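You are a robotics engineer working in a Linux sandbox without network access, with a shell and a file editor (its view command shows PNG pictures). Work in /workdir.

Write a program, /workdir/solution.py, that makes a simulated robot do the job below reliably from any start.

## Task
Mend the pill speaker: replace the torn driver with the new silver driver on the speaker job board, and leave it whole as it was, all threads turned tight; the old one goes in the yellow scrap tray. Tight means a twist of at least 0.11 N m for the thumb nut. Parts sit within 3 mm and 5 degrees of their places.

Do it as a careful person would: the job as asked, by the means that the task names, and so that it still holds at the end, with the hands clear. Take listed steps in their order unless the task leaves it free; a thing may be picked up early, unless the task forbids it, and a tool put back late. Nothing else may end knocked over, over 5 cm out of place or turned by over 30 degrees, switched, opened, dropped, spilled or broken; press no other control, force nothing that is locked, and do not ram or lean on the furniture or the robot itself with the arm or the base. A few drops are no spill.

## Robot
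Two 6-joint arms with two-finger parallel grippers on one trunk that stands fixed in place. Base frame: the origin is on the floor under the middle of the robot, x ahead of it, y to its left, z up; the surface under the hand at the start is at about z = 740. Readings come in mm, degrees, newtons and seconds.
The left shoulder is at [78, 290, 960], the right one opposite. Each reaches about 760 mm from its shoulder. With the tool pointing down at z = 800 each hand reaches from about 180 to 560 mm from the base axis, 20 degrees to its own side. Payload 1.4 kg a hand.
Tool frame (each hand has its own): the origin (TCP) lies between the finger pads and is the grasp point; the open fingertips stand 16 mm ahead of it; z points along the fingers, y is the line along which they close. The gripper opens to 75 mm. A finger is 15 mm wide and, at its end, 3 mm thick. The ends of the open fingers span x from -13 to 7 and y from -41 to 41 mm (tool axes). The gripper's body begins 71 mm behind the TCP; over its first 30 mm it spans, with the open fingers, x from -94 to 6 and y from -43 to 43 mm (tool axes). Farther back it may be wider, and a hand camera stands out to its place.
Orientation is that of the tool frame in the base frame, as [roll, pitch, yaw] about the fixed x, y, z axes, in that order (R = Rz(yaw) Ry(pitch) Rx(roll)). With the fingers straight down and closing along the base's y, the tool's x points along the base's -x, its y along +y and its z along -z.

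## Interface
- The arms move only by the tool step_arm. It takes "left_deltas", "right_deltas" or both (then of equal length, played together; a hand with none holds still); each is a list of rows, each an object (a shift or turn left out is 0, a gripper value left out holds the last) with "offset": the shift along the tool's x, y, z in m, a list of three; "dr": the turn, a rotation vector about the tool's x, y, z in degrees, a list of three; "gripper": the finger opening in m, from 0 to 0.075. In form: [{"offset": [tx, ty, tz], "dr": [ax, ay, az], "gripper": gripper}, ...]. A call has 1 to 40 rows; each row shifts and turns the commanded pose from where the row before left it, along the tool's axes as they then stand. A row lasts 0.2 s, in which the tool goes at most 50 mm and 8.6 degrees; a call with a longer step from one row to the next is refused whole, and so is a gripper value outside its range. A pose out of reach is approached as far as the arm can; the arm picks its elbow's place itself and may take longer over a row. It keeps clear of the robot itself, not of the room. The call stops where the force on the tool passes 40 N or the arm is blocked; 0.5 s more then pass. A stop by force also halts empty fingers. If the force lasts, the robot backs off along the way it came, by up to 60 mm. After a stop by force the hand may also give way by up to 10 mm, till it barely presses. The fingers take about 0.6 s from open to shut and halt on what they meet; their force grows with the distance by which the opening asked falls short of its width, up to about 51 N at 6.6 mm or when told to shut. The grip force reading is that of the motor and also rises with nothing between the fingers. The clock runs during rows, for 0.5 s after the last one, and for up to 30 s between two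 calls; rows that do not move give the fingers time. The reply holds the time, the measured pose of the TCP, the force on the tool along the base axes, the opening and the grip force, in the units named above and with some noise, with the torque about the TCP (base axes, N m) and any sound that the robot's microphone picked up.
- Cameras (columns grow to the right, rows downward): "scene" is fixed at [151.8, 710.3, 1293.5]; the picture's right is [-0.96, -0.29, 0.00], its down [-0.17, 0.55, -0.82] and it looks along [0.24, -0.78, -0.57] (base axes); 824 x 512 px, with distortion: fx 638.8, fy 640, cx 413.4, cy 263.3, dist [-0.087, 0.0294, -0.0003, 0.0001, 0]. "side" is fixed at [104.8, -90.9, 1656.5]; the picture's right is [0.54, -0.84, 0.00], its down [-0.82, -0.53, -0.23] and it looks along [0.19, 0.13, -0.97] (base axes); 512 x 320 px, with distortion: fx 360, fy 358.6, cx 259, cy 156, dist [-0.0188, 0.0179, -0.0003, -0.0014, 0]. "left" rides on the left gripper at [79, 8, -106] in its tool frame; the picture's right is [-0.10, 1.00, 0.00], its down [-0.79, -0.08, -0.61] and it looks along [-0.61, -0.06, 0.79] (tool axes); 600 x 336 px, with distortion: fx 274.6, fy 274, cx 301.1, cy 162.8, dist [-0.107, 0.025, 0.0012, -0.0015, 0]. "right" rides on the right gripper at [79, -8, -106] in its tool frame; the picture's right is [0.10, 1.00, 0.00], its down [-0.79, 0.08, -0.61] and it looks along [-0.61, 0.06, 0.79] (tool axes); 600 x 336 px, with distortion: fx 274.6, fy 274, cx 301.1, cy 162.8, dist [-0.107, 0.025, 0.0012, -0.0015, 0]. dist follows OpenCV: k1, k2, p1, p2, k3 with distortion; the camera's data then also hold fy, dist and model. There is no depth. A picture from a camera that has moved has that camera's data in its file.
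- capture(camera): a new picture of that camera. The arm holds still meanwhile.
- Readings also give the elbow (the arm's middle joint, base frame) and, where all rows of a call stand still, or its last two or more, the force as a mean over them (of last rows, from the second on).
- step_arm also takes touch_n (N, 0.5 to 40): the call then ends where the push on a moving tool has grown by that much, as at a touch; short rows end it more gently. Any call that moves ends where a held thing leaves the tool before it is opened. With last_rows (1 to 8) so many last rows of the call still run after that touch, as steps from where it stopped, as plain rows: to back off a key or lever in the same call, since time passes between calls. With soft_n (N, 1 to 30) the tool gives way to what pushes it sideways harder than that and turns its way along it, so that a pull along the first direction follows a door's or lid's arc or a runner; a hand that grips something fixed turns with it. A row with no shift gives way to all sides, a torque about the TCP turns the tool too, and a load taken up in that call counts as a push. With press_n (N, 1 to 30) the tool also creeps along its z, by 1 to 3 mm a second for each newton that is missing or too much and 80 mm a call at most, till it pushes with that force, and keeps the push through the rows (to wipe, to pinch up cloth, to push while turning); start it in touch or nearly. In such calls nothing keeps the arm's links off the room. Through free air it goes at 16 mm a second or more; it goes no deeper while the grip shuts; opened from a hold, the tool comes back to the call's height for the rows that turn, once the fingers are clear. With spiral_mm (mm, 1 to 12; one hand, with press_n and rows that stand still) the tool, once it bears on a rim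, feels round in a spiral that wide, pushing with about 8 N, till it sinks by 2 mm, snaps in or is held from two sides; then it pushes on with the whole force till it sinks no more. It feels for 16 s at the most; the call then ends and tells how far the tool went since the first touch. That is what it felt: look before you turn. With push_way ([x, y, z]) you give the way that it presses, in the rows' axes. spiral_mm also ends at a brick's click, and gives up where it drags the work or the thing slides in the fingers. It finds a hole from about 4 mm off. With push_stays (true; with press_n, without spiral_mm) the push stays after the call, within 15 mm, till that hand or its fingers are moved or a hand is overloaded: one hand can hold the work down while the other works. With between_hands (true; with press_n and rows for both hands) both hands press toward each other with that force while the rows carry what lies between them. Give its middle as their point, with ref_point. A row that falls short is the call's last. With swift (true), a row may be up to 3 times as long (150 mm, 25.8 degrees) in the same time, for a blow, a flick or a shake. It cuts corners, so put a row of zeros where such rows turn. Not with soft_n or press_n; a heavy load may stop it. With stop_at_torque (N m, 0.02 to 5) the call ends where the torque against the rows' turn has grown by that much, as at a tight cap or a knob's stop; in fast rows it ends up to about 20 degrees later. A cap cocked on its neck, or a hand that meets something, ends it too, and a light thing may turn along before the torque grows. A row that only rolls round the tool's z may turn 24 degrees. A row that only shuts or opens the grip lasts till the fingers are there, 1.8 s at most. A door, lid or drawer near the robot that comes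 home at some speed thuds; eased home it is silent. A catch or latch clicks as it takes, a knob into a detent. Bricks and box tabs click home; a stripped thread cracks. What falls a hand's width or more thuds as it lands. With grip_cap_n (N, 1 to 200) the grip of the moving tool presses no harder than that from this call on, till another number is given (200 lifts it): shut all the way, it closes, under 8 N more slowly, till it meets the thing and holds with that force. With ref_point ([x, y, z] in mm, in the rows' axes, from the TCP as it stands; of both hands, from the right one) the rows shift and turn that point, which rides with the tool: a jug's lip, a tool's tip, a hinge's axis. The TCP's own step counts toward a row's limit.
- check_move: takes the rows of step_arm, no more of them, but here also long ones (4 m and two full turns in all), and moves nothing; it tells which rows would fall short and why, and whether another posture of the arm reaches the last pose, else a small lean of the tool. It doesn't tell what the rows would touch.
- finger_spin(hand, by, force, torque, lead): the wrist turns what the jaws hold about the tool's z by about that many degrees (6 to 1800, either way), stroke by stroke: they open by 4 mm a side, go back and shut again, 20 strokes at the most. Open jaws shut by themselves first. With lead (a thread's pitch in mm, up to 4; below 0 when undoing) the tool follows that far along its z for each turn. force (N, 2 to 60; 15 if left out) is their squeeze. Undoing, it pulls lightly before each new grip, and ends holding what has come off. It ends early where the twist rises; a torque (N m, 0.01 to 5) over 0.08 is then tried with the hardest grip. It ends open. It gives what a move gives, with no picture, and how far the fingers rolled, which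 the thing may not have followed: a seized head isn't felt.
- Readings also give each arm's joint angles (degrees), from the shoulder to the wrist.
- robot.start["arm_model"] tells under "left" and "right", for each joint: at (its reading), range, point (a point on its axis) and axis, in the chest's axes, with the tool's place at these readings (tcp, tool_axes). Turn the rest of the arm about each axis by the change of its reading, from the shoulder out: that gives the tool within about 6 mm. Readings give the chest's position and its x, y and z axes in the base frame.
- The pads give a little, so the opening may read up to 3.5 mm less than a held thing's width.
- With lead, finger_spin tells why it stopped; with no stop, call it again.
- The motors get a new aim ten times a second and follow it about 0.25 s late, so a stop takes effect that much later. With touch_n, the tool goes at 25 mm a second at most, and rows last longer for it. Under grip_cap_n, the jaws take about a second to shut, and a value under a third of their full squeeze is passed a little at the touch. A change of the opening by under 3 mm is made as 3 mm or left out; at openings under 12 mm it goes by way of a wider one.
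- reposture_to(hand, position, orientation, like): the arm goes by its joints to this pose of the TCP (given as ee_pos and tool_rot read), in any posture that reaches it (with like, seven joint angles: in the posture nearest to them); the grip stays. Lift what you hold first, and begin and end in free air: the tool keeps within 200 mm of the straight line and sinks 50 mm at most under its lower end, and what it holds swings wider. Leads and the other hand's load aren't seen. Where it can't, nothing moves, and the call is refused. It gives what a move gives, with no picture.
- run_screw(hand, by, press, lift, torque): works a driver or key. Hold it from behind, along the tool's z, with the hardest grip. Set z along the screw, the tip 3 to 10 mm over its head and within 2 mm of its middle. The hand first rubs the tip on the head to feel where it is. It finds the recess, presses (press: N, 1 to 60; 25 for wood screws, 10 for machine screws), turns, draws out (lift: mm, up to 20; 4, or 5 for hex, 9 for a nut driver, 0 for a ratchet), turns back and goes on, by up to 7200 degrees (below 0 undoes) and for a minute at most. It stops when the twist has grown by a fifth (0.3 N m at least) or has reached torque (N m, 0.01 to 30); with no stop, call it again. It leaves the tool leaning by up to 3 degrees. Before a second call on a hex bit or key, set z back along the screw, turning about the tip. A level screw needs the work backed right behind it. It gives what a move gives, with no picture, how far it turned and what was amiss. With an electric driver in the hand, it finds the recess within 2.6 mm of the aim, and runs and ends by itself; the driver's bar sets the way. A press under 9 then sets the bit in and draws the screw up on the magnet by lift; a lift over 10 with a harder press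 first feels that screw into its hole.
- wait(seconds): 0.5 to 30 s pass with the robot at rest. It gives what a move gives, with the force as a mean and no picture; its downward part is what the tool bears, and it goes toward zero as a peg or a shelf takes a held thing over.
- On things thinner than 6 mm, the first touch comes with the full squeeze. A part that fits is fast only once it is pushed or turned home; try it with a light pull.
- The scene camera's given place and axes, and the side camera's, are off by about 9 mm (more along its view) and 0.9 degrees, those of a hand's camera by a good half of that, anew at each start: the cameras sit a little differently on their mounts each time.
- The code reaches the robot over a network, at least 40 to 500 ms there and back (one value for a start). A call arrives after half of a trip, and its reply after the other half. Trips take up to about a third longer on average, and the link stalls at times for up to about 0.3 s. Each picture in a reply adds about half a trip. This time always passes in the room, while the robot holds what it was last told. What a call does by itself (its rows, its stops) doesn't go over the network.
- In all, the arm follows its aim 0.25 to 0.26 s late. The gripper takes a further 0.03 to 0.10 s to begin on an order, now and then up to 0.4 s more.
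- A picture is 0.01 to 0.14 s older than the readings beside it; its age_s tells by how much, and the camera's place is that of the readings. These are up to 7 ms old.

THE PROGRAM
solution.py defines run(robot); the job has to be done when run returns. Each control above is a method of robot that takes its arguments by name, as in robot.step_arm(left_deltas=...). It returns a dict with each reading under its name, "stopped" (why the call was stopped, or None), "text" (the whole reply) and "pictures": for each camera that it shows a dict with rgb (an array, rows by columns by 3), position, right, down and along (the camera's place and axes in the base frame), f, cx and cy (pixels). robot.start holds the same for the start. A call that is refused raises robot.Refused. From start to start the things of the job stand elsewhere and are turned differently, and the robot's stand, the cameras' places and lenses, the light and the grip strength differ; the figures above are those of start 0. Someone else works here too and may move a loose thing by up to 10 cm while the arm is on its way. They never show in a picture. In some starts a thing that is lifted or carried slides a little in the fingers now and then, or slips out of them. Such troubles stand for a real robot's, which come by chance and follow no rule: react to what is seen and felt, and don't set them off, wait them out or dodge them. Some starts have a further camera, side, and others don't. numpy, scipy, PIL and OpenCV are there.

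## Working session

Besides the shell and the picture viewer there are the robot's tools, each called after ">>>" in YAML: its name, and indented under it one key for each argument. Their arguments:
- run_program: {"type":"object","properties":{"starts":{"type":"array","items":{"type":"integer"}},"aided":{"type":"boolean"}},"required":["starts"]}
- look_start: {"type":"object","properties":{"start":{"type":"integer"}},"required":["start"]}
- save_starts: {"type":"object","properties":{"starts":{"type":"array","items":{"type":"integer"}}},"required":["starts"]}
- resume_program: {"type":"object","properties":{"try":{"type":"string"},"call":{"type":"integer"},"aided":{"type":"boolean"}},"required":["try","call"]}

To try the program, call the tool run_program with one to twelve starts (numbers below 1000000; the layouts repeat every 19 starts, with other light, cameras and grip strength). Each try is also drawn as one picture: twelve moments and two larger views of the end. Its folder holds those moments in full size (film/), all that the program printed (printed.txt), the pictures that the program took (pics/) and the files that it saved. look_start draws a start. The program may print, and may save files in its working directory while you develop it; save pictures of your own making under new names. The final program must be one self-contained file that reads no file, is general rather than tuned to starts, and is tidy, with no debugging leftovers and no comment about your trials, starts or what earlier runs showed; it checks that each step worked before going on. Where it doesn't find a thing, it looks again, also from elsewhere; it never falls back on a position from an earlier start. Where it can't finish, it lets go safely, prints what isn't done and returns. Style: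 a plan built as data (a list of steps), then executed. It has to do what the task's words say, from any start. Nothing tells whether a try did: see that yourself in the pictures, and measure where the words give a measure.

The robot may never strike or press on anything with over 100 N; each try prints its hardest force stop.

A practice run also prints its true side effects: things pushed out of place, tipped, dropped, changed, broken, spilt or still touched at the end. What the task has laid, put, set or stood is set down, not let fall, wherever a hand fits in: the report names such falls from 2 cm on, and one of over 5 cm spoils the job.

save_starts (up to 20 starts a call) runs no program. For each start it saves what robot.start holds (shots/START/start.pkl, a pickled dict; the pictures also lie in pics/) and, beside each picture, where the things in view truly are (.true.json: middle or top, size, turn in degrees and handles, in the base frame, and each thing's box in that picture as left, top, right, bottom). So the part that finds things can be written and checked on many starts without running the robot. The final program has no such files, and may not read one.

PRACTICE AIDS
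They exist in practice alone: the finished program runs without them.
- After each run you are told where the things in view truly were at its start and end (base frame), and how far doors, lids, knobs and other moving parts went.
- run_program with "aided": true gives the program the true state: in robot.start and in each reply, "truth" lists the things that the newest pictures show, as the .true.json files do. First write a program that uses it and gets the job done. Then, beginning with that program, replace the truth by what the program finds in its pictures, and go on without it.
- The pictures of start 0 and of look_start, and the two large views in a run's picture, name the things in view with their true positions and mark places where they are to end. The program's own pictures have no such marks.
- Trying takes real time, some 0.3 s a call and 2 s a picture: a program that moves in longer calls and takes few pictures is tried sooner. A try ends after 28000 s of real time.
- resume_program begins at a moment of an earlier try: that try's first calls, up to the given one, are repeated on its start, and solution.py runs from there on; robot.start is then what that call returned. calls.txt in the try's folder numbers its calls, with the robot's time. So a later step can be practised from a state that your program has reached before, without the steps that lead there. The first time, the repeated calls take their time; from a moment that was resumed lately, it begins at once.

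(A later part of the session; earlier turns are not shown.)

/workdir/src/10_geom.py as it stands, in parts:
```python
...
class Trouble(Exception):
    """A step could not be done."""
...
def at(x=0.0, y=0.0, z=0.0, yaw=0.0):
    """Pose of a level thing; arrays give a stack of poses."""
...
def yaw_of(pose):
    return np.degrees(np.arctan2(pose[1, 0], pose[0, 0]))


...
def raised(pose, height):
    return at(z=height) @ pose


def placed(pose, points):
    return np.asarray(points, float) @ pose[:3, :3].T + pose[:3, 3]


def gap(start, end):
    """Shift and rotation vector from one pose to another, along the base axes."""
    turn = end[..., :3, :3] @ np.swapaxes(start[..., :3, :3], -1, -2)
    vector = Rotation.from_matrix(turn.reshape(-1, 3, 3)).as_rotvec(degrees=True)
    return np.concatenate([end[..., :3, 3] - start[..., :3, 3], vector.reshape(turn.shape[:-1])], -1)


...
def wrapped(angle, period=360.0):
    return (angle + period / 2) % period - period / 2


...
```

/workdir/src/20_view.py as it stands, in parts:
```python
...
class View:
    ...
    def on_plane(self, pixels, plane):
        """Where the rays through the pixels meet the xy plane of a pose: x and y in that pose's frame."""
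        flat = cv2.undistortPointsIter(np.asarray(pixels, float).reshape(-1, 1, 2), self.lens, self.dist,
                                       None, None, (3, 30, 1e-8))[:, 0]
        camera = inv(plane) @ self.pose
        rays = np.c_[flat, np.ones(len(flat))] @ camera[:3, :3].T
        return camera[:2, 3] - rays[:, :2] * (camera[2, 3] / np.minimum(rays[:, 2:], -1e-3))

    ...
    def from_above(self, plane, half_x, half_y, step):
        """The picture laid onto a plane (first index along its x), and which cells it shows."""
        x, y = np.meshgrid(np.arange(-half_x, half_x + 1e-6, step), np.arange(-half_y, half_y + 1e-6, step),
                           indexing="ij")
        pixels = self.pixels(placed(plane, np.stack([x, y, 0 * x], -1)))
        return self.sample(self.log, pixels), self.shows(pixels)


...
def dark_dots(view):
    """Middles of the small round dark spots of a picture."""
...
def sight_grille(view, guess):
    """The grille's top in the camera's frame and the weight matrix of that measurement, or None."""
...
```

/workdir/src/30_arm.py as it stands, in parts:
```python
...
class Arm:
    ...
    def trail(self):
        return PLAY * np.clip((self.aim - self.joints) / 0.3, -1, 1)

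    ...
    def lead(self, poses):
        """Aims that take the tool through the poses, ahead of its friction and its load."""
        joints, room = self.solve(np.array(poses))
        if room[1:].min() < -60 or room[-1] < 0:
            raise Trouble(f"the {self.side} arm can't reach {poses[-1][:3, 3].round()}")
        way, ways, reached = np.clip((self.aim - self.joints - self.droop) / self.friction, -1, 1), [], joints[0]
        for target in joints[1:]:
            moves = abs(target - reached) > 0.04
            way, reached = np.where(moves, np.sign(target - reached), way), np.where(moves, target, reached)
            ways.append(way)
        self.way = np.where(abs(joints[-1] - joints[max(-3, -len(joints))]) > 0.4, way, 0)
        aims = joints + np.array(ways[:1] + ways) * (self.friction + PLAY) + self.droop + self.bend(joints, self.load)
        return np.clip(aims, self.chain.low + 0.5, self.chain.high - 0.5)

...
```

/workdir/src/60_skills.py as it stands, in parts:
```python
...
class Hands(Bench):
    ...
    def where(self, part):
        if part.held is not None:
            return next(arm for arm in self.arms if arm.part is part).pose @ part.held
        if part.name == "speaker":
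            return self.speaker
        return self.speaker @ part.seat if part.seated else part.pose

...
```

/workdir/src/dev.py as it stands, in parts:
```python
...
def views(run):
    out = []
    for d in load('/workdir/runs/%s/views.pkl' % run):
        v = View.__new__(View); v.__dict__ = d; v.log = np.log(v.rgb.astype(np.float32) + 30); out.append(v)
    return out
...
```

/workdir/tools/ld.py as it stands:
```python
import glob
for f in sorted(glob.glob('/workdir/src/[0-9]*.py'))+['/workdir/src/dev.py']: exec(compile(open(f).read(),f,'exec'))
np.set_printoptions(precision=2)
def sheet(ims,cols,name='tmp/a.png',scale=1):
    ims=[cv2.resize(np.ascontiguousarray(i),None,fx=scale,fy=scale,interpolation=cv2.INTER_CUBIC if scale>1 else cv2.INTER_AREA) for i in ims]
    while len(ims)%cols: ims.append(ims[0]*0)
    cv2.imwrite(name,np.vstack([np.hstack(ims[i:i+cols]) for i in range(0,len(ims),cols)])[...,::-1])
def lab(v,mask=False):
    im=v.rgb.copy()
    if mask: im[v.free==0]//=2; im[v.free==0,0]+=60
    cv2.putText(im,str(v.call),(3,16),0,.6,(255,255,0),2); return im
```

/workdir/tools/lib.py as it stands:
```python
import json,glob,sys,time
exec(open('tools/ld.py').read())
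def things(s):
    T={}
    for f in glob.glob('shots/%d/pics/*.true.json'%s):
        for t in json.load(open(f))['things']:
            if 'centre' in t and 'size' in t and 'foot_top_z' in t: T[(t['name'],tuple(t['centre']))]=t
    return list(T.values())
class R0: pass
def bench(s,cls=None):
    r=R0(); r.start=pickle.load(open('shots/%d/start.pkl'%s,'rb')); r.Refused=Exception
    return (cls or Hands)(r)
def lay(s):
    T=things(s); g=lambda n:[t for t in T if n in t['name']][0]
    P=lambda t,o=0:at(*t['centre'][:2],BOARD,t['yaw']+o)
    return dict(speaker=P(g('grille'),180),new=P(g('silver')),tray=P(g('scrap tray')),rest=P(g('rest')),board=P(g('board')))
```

>>> run_program:
  starts: [10,16,3,18]
  aided: true

```text
start 10: the program ran to its end; ended at 119 s after 65 calls; force stops 0; side effects: none; picture: runs/029_start10/film.png
truly, at the start (base frame, mm): pill speaker housing middle [415.0, 349.0, 776.0], turned -94.0 degrees; silver driver middle [577.0, 414.0, 762.0], turned -157.0 degrees; pill speaker grille middle [415.0, 349.0, 790.0], turned -94.0 degrees; yellow scrap tray top [558.0, 112.0, 753.0], turned -45.0 degrees; parts rest middle [369.0, 158.0, 756.0], turned -89.0 degrees; speaker job board middle [464.0, 160.0, 744.0], turned -89.0 degrees; scrap tray middle [558.0, 112.0, 759.0], turned 135.0 degrees; solder reel middle [331.0, -240.0, 754.0], turned -85.0 degrees; solder reel middle [331.0, -326.0, 754.0], turned -94.0 degrees
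truly, at the end (base frame, mm): pill speaker housing middle [415.0, 349.0, 776.0], turned -94.0 degrees; silver driver middle [577.0, 414.0, 762.0], turned -157.0 degrees; pill speaker grille middle [415.0, 349.0, 790.0], turned -94.0 degrees; yellow scrap tray top [558.0, 112.0, 753.0], turned -45.0 degrees; solder reel middle [331.0, -326.0, 754.0], turned -94.0 degrees; solder reel middle [331.0, -240.0, 754.0], turned -85.0 degrees; flux tin middle [331.0, -410.0, 755.0], turned -90.0 degrees; parts rest middle [369.0, 158.0, 756.0], turned -89.0 degrees; speaker job board middle [464.0, 160.0, 744.0], turned -89.0 degrees; wooden caddy middle [571.0, -330.0, 762.0], turned -90.0 degrees; scrap tray middle [558.0, 112.0, 759.0], turned 135.0 degrees
7
==== left call 54 t 100
the right camera doesn't find the grille
7
==== both call 65 t 119

start 16: the program ran to its end; ended at 104 s after 70 calls; force stops 0; side effects: none; picture: runs/029_start16/film.png
truly, at the start (base frame, mm): pill speaker housing middle [273.0, 263.0, 776.0], turned -83.0 degrees; silver driver middle [367.0, 139.0, 762.0], turned -5.0 degrees; pill speaker grille middle [273.0, 263.0, 790.0], turned -83.0 degrees; yellow scrap tray top [412.0, -80.0, 753.0], turned 53.0 degrees; parts rest middle [246.0, 87.0, 756.0], turned -89.0 degrees; speaker job board middle [341.0, 88.0, 744.0], turned -89.0 degrees; scrap tray middle [412.0, -80.0, 759.0], turned -127.0 degrees; solder reel middle [231.0, -290.0, 754.0], turned -85.0 degrees; speaker leaflet middle [653.0, 75.0, 873.0], turned -90.0 degrees
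truly, at the end (base frame, mm): pill speaker housing middle [273.0, 263.0, 776.0], turned -83.0 degrees; silver driver middle [367.0, 139.0, 762.0], turned -5.0 degrees; pill speaker grille middle [273.0, 263.0, 790.0], turned -83.0 degrees; yellow scrap tray top [412.0, -80.0, 753.0], turned 53.0 degrees; solder reel middle [231.0, -290.0, 754.0], turned -85.0 degrees; solder reel middle [231.0, -376.0, 754.0], turned -94.0 degrees; flux tin middle [231.0, -460.0, 755.0], turned -90.0 degrees; wooden caddy middle [471.0, -380.0, 762.0], turned -90.0 degrees; parts rest middle [246.0, 87.0, 756.0], turned -89.0 degrees; speaker job board middle [341.0, 88.0, 744.0], turned -89.0 degrees; scrap tray middle [412.0, -80.0, 759.0], turned -127.0 degrees; blue cloth middle [647.0, 434.0, 762.0], its own corners [[666.0, 372.0, 741.0], [586.0, 341.0, 758.0], [618.0, 497.0, 741.0], [788.0, 389.0, 760.0]], 19% lying open
6
==== left call 52 t 74
   ! 54 None ['the right forearm leant on something, up to 5 N']
the right arm is held back
8
==== both call 70 t 104

start 3: the program ran to its end; ended at 110 s after 72 calls; force stops 0; side effects: none; picture: runs/029_start3/film.png
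truly, at the start (base frame, mm): pill speaker housing middle [501.0, 98.0, 776.0], turned -69.0 degrees; silver driver middle [461.0, 424.0, 762.0], turned -14.0 degrees; pill speaker grille middle [501.0, 98.0, 790.0], turned -69.0 degrees; yellow scrap tray top [509.0, -87.0, 753.0], turned 89.0 degrees; parts rest middle [358.0, 151.0, 756.0], turned -91.0 degrees; speaker job board middle [453.0, 149.0, 744.0], turned -91.0 degrees; solder reel middle [331.0, -240.0, 754.0], turned -85.0 degrees; scrap tray middle [509.0, -87.0, 759.0], turned -91.0 degrees; solder reel middle [331.0, -326.0, 754.0], turned -94.0 degrees; flux tin middle [331.0, -410.0, 755.0], turned -90.0 degrees
truly, at the end (base frame, mm): pill speaker housing middle [501.0, 98.0, 776.0], turned -69.0 degrees; silver driver middle [461.0, 424.0, 762.0], turned -14.0 degrees; pill speaker grille middle [501.0, 98.0, 790.0], turned -69.0 degrees; yellow scrap tray top [509.0, -87.0, 753.0], turned 89.0 degrees; solder reel middle [331.0, -326.0, 754.0], turned -94.0 degrees; flux tin middle [331.0, -410.0, 755.0], turned -90.0 degrees; solder reel middle [331.0, -240.0, 754.0], turned -85.0 degrees; parts rest middle [358.0, 151.0, 756.0], turned -91.0 degrees; speaker job board middle [453.0, 149.0, 744.0], turned -91.0 degrees; wooden caddy middle [571.0, -330.0, 762.0], turned -90.0 degrees; scrap tray middle [509.0, -87.0, 759.0], turned -91.0 degrees
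7
==== left call 54 t 79
10
==== both call 72 t 110

start 18: the program ran to its end; ended at 106 s after 65 calls; force stops 0; side effects: none; picture: runs/029_start18/film.png
truly, at the start (base frame, mm): pill speaker housing middle [422.0, 134.0, 776.0], turned -74.0 degrees; silver driver middle [435.0, 400.0, 762.0], turned 168.0 degrees; pill speaker grille middle [422.0, 134.0, 790.0], turned -74.0 degrees; yellow scrap tray top [378.0, -88.0, 753.0], turned 90.0 degrees; speaker job board middle [318.0, 147.0, 744.0], turned -90.0 degrees; scrap tray middle [378.0, -88.0, 759.0], turned -90.0 degrees; parts rest middle [223.0, 147.0, 756.0], turned -90.0 degrees; solder reel middle [181.0, -240.0, 754.0], turned -85.0 degrees; speaker leaflet middle [623.0, 139.0, 873.0], turned -90.0 degrees; solder reel middle [181.0, -326.0, 754.0], turned -94.0 degrees; wooden caddy middle [421.0, -330.0, 762.0], turned -90.0 degrees; blue cloth middle [597.0, 484.0, 762.0], its own corners [[616.0, 422.0, 741.0], [535.0, 392.0, 758.0], [568.0, 547.0, 741.0], [738.0, 439.0, 760.0]], 19% lying open
truly, at the end (base frame, mm): pill speaker housing middle [422.0, 134.0, 776.0], turned -74.0 degrees; silver driver middle [435.0, 400.0, 762.0], turned 168.0 degrees; pill speaker grille middle [422.0, 134.0, 790.0], turned -74.0 degrees; yellow scrap tray top [378.0, -88.0, 753.0], turned 90.0 degrees; solder reel middle [181.0, -326.0, 754.0], turned -94.0 degrees; solder reel middle [181.0, -240.0, 754.0], turned -85.0 degrees; flux tin middle [181.0, -410.0, 755.0], turned -90.0 degrees; wooden caddy middle [421.0, -330.0, 762.0], turned -90.0 degrees; parts rest middle [223.0, 147.0, 756.0], turned -90.0 degrees; speaker job board middle [318.0, 147.0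, 744.0], turned -90.0 degrees; scrap tray middle [378.0, -88.0, 759.0], turned -90.0 degrees; speaker leaflet middle [623.0, 139.0, 873.0], turned -90.0 degrees; blue cloth middle [597.0, 484.0, 762.0], its own corners [[616.0, 422.0, 741.0], [535.0, 392.0, 758.0], [568.0, 547.0, 741.0], [738.0, 439.0, 760.0]], 19% lying open
7
==== left call 54 t 89
the right arm can't reach [410. 121. 918.]
7
==== both call 65 t 106
```

```bash
cd /workdir && cat > tools/t10.py <<'EOF'
exec(open('tools/lib.py').read())
RUNS={1:'028_start1',4:'028_start4',14:'028_start14',17:'028_start17',10:'029_start10',16:'029_start16',3:'029_start3',18:'029_start18'}
def sets(s):
    vs=views(RUNS[s]); hi=[v for v in vs if abs(v.tool[2,3]-960)<8]
    L=[v for v in hi if v.arm=='left']; R=[v for v in hi if v.arm=='right']
    return L[:5],L[-5:],R[-5:]
if __name__=='__main__':
    sheet([lab(v,1) for s in (10,16,4,18) for v in sets(s)[1]],5,scale=.64)
EOF
python tools/t10.py
```

```text
(no output)
```

View /workdir/tmp/a.png

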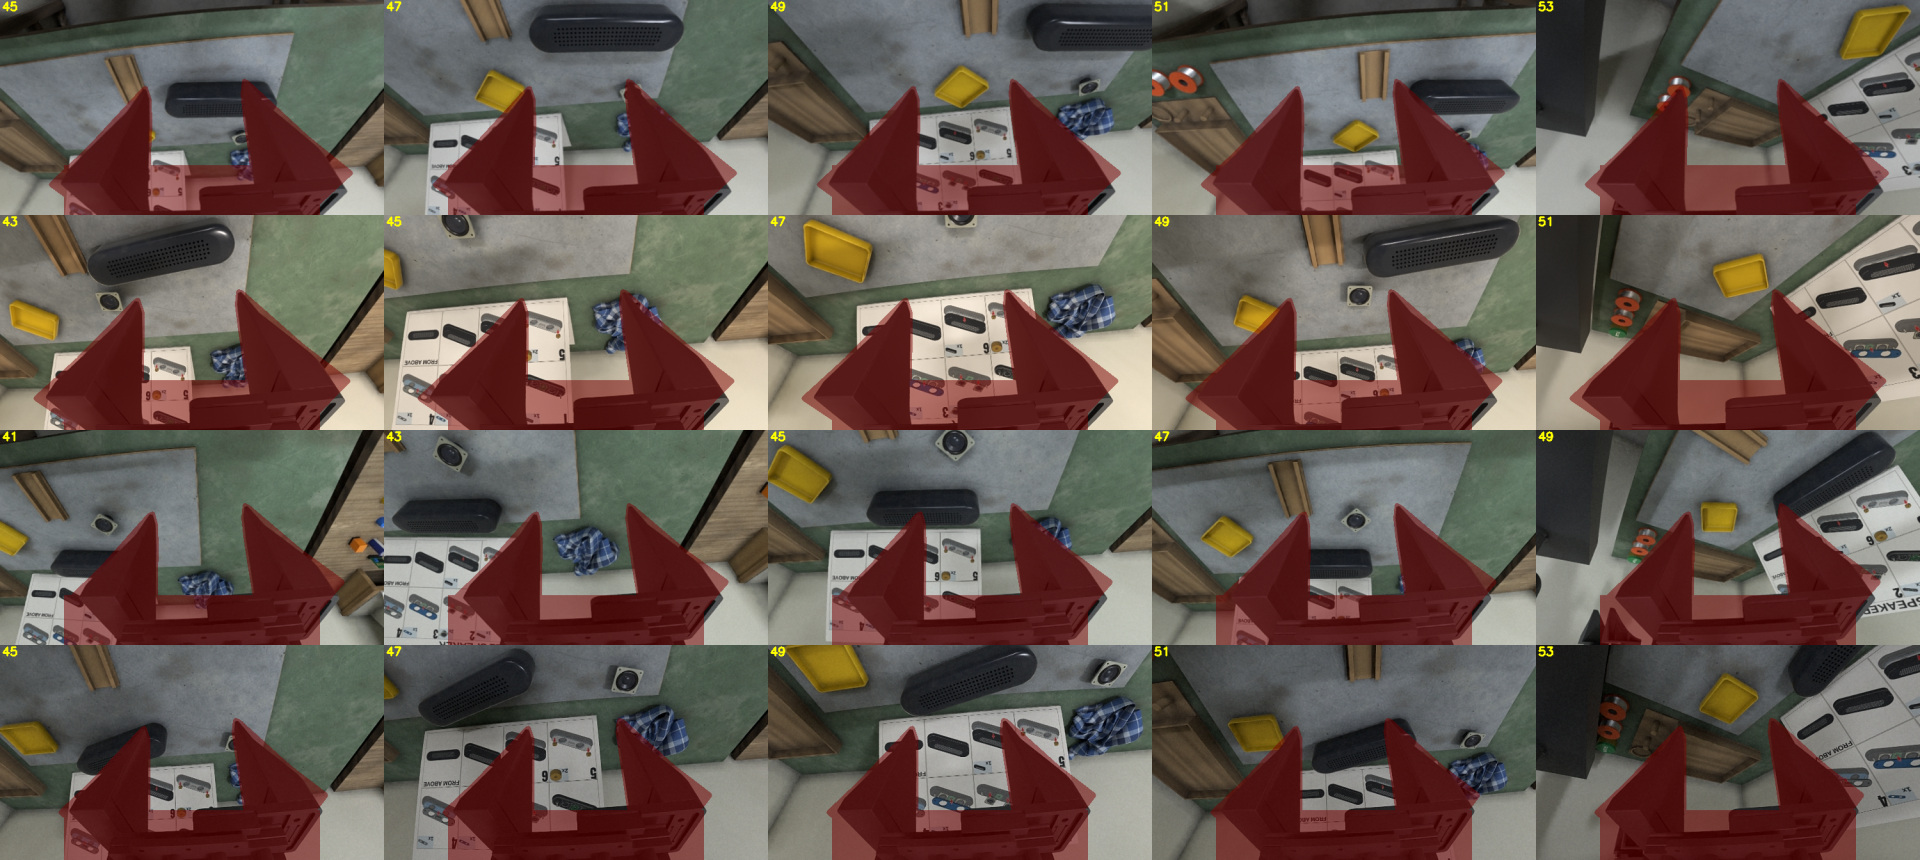

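```bash
cd /workdir && cat > src/27_map.py <<'EOF'


# ---------------------------------------------------------------- a map of the bench

BOARD = 749.0
MAP, MAP_HALF, CELL = at(420, 70, BOARD), (240, 480), 3.0


def colour_map(views):
    """Per view and map cell: brightness, warmth and greenness compared with the board's (nan: not shown)."""
    flats = [view.from_above(MAP, *MAP_HALF, CELL) for view in views]
    colours = np.array([np.where(shown[..., None], flat, np.nan) for flat, shown in flats])
    colours = colours @ np.array([[1, 1, 1], [3, 0, -3], [-1.5, 3, -1.5]]).T / 3
    middle = colours[:, int(130 / CELL):int(300 / CELL), int(260 / CELL):int(700 / CELL)]
    return colours - np.nanmedian(middle, axis=(0, 1, 2))


def blobs(mask, least, smooth=3):
    """Rectangles round the patches of a map that cover so many square mm: pose, length, width; largest first."""
    labels, count = ndi.label(ndi.binary_opening(mask, np.ones((smooth, smooth))))
    areas, found = np.bincount(labels.ravel())[1:] * CELL ** 2, []
    for index in np.argsort(-areas)[:(areas >= least).sum()]:
        cells = np.argwhere(labels == index + 1) * CELL - MAP_HALF
        (x, y), (length, width), yaw = cv2.minAreaRect(cells.astype(np.float32))
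        if length < width:
            length, width, yaw = width, length, yaw + 90
        found.append((MAP @ at(x, y, 0, yaw % 180), length + CELL, width + CELL))
    return found
EOF
sed -i '/^BOARD = 749.0$/d' src/40_parts.py
cat > tools/t11.py <<'EOF'
import warnings; warnings.simplefilter('ignore')
exec(open('tools/t10.py').read().split("if __name__")[0])
ims=[]
for s in RUNS:
    c=colour_map(sets(s)[1]); m=np.nanmedian(c,0)
    row=[np.nan_to_num(m[...,0]*150+128,nan=0),np.nan_to_num(m[...,1]*400+128,nan=0),np.nan_to_num(m[...,2]*800+128,nan=0)]
    ims+=[np.dstack([r.clip(0,255)]*3).astype(np.uint8)[::-1,::-1] for r in row]
    D=lay(s); cell=lambda p:tuple(((p[:2]-MAP[:2,3]+MAP_HALF)/CELL).round().astype(int))
    print(s,*[(k,m[cell(D[k][:3,3])]) for k in ('speaker','new','tray','rest')], m[cell(placed(D['board'],[-350,0,0]))])
sheet(ims,6)
EOF
python tools/t11.py
```

```text
1 ('speaker', array([-0.92, -0.05, -0.01])) ('new', array([-0.57,  0.01, -0.01])) ('tray', array([-0.11,  1.3 ,  0.45])) ('rest', array([-0.28,  0.47,  0.04])) [-0.08  0.04  0.12]
4 ('speaker', array([-0.87, -0.07, -0.02])) ('new', array([-0.35,  0.06,  0.  ])) ('tray', array([-0.14,  1.22,  0.42])) ('rest', array([-0.21,  0.44,  0.04])) [-0.17  0.05  0.13]
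14 ('speaker', array([-0.71, -0.07, -0.02])) ('new', array([-0.58, -0.  , -0.02])) ('tray', array([-0.13,  1.23,  0.41])) ('rest', array([-0.45,  0.44,  0.04])) [-0.09  0.04  0.12]
17 ('speaker', array([-0.82, -0.09, -0.01])) ('new', array([0.16, 0.09, 0.02])) ('tray', array([0.02, 1.27, 0.44])) ('rest', array([-0.17,  0.43,  0.03])) [-0.1   0.04  0.13]
10 ('speaker', array([-0.77, -0.04, -0.02])) ('new', array([-0.76,  0.03,  0.02])) ('tray', array([-0.11,  1.24,  0.43])) ('rest', array([-0.08,  0.46,  0.04])) [-0.13  0.05  0.12]
16 ('speaker', array([-0.54, -0.08, -0.03])) ('new', array([-0.38, -0.  , -0.02])) ('tray', array([-0.14,  1.28,  0.45])) ('rest', array([-0.26,  0.45,  0.03])) [-0.06  0.03  0.13]
3 ('speaker', array([-0.83, -0.08, -0.02])) ('new', array([0.07, 0.08, 0.02])) ('tray', array([-0.13,  1.28,  0.45])) ('rest', array([-0.13,  0.46,  0.04])) [-0.05  0.04  0.13]
18 ('speaker', array([-0.56, -0.07, -0.01])) ('new', array([0.31, 0.08, 0.03])) ('tray', array([0.05, 1.2 , 0.39])) ('rest', array([0.05, 0.45, 0.05])) [0.25 0.02 0.13]
```

View /workdir/tmp/a.png

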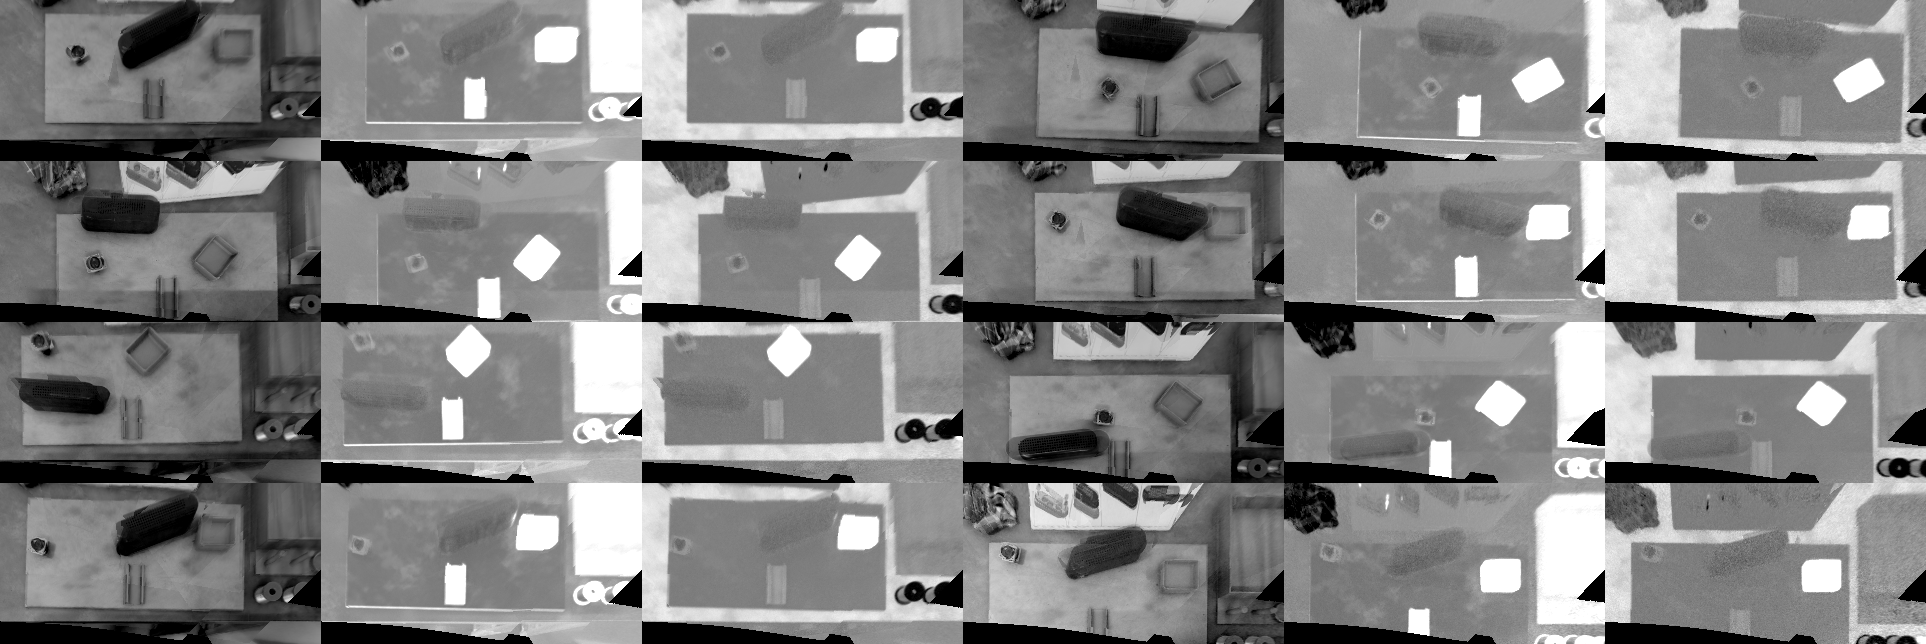

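```bash
cd /workdir && cat > tools/t12.py <<'EOF'
import warnings; warnings.simplefilter('ignore')
exec(open('tools/t10.py').read().split("if __name__")[0])
ims=[]
for s in RUNS:
    D=lay(s); V=sets(s)[0]; S=raised(D['speaker'],60)
    o=[]
    for v in V:
        p=v.on_plane(dark_dots(v),S); n=((abs(p[:,0])<110)&(abs(p[:,1])<45)).sum(); f=sight_grille(v,S)
        o.append('%d/%d%s'%(n,len(p),'*' if f else ''))
    MAP=at(420,70,BOARD+35); m=np.nanmedian(colour_map(V),0); MAP=at(420,70,BOARD)
    g=np.nan_to_num(m[...,0],nan=-1); d=ndi.grey_closing(g,45)-g
    dark=(d>0.3)&(abs(m[...,1]+.03)<.15)&(abs(m[...,2])<.06)
    print(s,o,[(gap(D['speaker'],p)[:2].round(),int(wrapped(yaw_of(p)-yaw_of(D['speaker']),180)),int(l),int(w)) for p,l,w in blobs(dark,5000,9)])
    ims+=[np.dstack([r.clip(0,255)]*3).astype(np.uint8)[::-1,::-1] for r in (g*150+128,d*300,dark*255)]
sheet(ims,6)
EOF
python tools/t12.py
```

```text
1 ['0/51', '25/92', '31/120', '8/83', '85/175*'] [(array([ 38., -35.]), 6, 304, 123)]
4 ['3/214', '80/277', '120/291*', '29/172', '85/301'] [(array([-15.,   7.]), 2, 240, 128)]
14 ['22/137', '133/306*', '136/310*', '44/143', '46/222'] [(array([ 15., -10.]), -2, 251, 112), (array([ 144., -208.]), 3, 102, 90)]
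17 ['33/234', '73/277*', '152/353*', '33/170', '88/296'] [(array([-25.,   6.]), -6, 245, 130), (array([ 162., -136.]), 14, 162, 60)]
10 ['80/227', '156/244*', '154/329*', '65/214', '0/137'] [(array([6., 0.]), -2, 243, 104)]
16 ['137/237*', '0/146', '0/212', '141/250*', '0/129'] [(array([  9., -11.]), 2, 250, 98), (array([ 351., -157.]), -7, 99, 75)]
3 ['1/95', '100/188*', '120/246*', '36/122', '123/234*'] [(array([ 1., -8.]), -3, 273, 124)]
18 ['27/218', '177/429*', '194/572*', '95/377', '73/380'] [(array([ 3., -7.]), 2, 237, 104), (array([172., -37.]), -49, 130, 62), (array([145.,  59.]), 74, 99, 81)]
```

View /workdir/tmp/a.png

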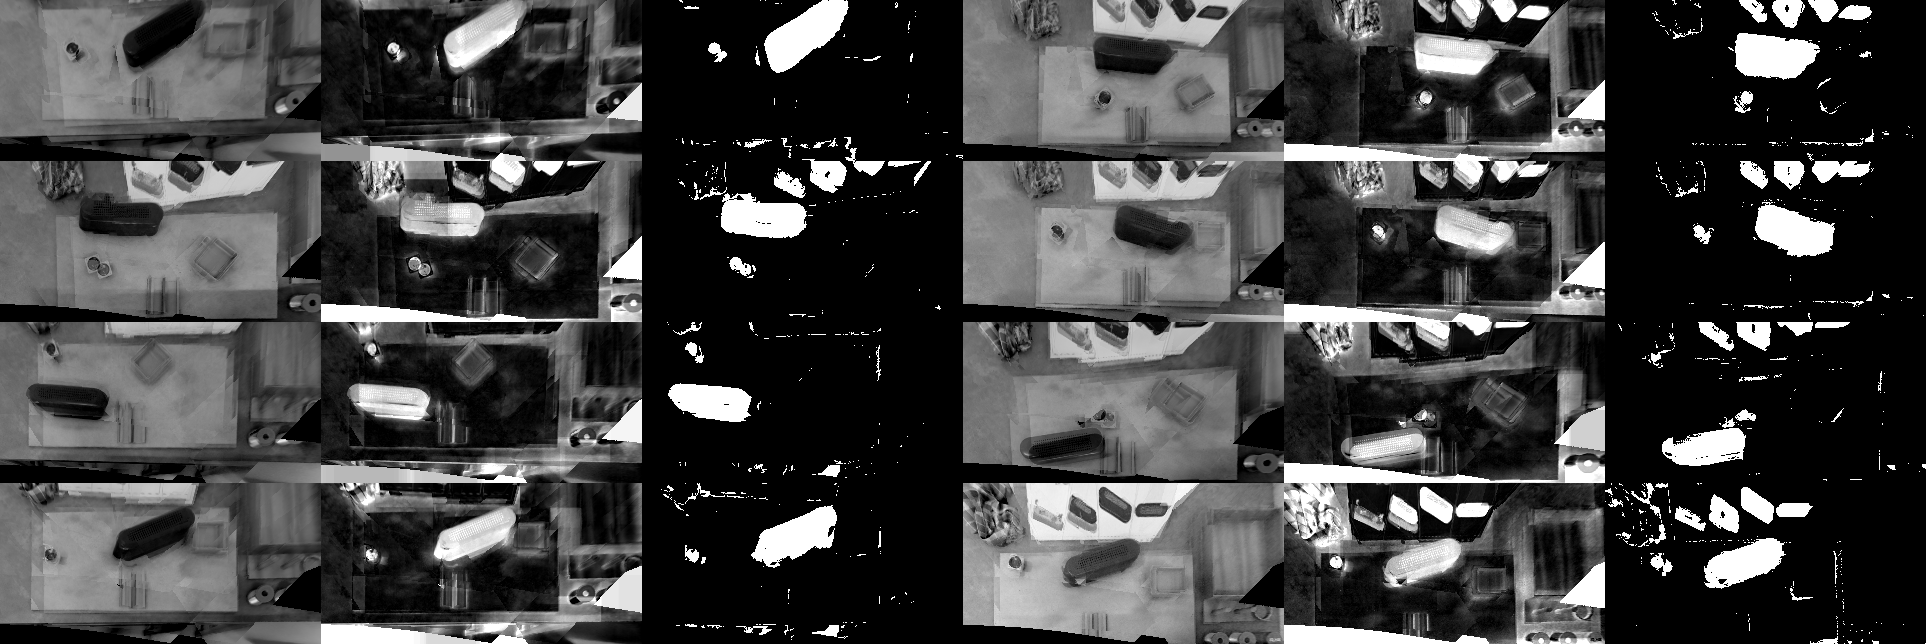

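```bash
cd /workdir && mkdir -p old && cp -r src old/src_ctx4 && python - <<'EOF'
s=open('src/30_arm.py').read()
s=s.replace('''        if room[1:].min() < -60 or room[-1] < 0:
            raise Trouble(f"the {self.side} arm can't reach {poses[-1][:3, 3].round()}")
''','''        joints[0], room[0] = self.joints - self.trail(), 0
        met = np.nonzero(room > -60)[0]
        if room[-1] < -5 or np.diff(met).max() > 8:
            raise Trouble(f"the {self.side} arm can't reach {poses[-1][:3, 3].round()}")
        joints = np.array([np.interp(np.arange(len(poses)), met, column[met]) for column in joints.T]).T
''')
open('src/30_arm.py','w').write(s)
EOF
grep -n "def lead" -A22 src/30_arm.py; grep -n "lead(" src/*.py
```

```text
113:    def lead(self, poses):
114-        """Aims that take the tool through the poses, ahead of its friction and its load."""
115-        joints, room = self.solve(np.array(poses))
116-        joints[0], room[0] = self.joints - self.trail(), 0
117-        met = np.nonzero(room > -60)[0]
118-        if room[-1] < -5 or np.diff(met).max() > 8:
119-            raise Trouble(f"the {self.side} arm can't reach {poses[-1][:3, 3].round()}")
120-        joints = np.array([np.interp(np.arange(len(poses)), met, column[met]) for column in joints.T]).T
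121-        way, ways, reached = np.clip((self.aim - self.joints - self.droop) / self.friction, -1, 1), [], joints[0]
122-        for target in joints[1:]:
123-            moves = abs(target - reached) > 0.04
124-            way, reached = np.where(moves, np.sign(target - reached), way), np.where(moves, target, reached)
125-            ways.append(way)
126-        self.way = np.where(abs(joints[-1] - joints[max(-3, -len(joints))]) > 0.4, way, 0)
127-        aims = joints + np.array(ways[:1] + ways) * (self.friction + PLAY) + self.droop + self.bend(joints, self.load)
128-        return np.clip(aims, self.chain.low + 0.5, self.chain.high - 0.5)
129-
130-    def bearing(self, point):
131-        way = np.asarray(point)[..., :2] - self.chain.points[0, :2]
132-        return np.degrees(np.arctan2(way[..., 1], way[..., 0]))
133-
134-    def line(self, start, end, speed):
135-        """Poses after start up to end, so many mm apart, turning the way that the wrist can."""
src/30_arm.py:113:    def lead(self, poses):
src/30_arm.py:147:        return self.lead(poses)
src/60_skills.py:242:        rows = [{"gripper": grip / 1000}] + arm.rows(arm.lead(poses)[1:], swift=not step)
src/60_skills.py:333:            arm.send(arm.rows(arm.lead([start @ at(yaw=turn) for turn in (0, 2, 4)])[1:]))
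```

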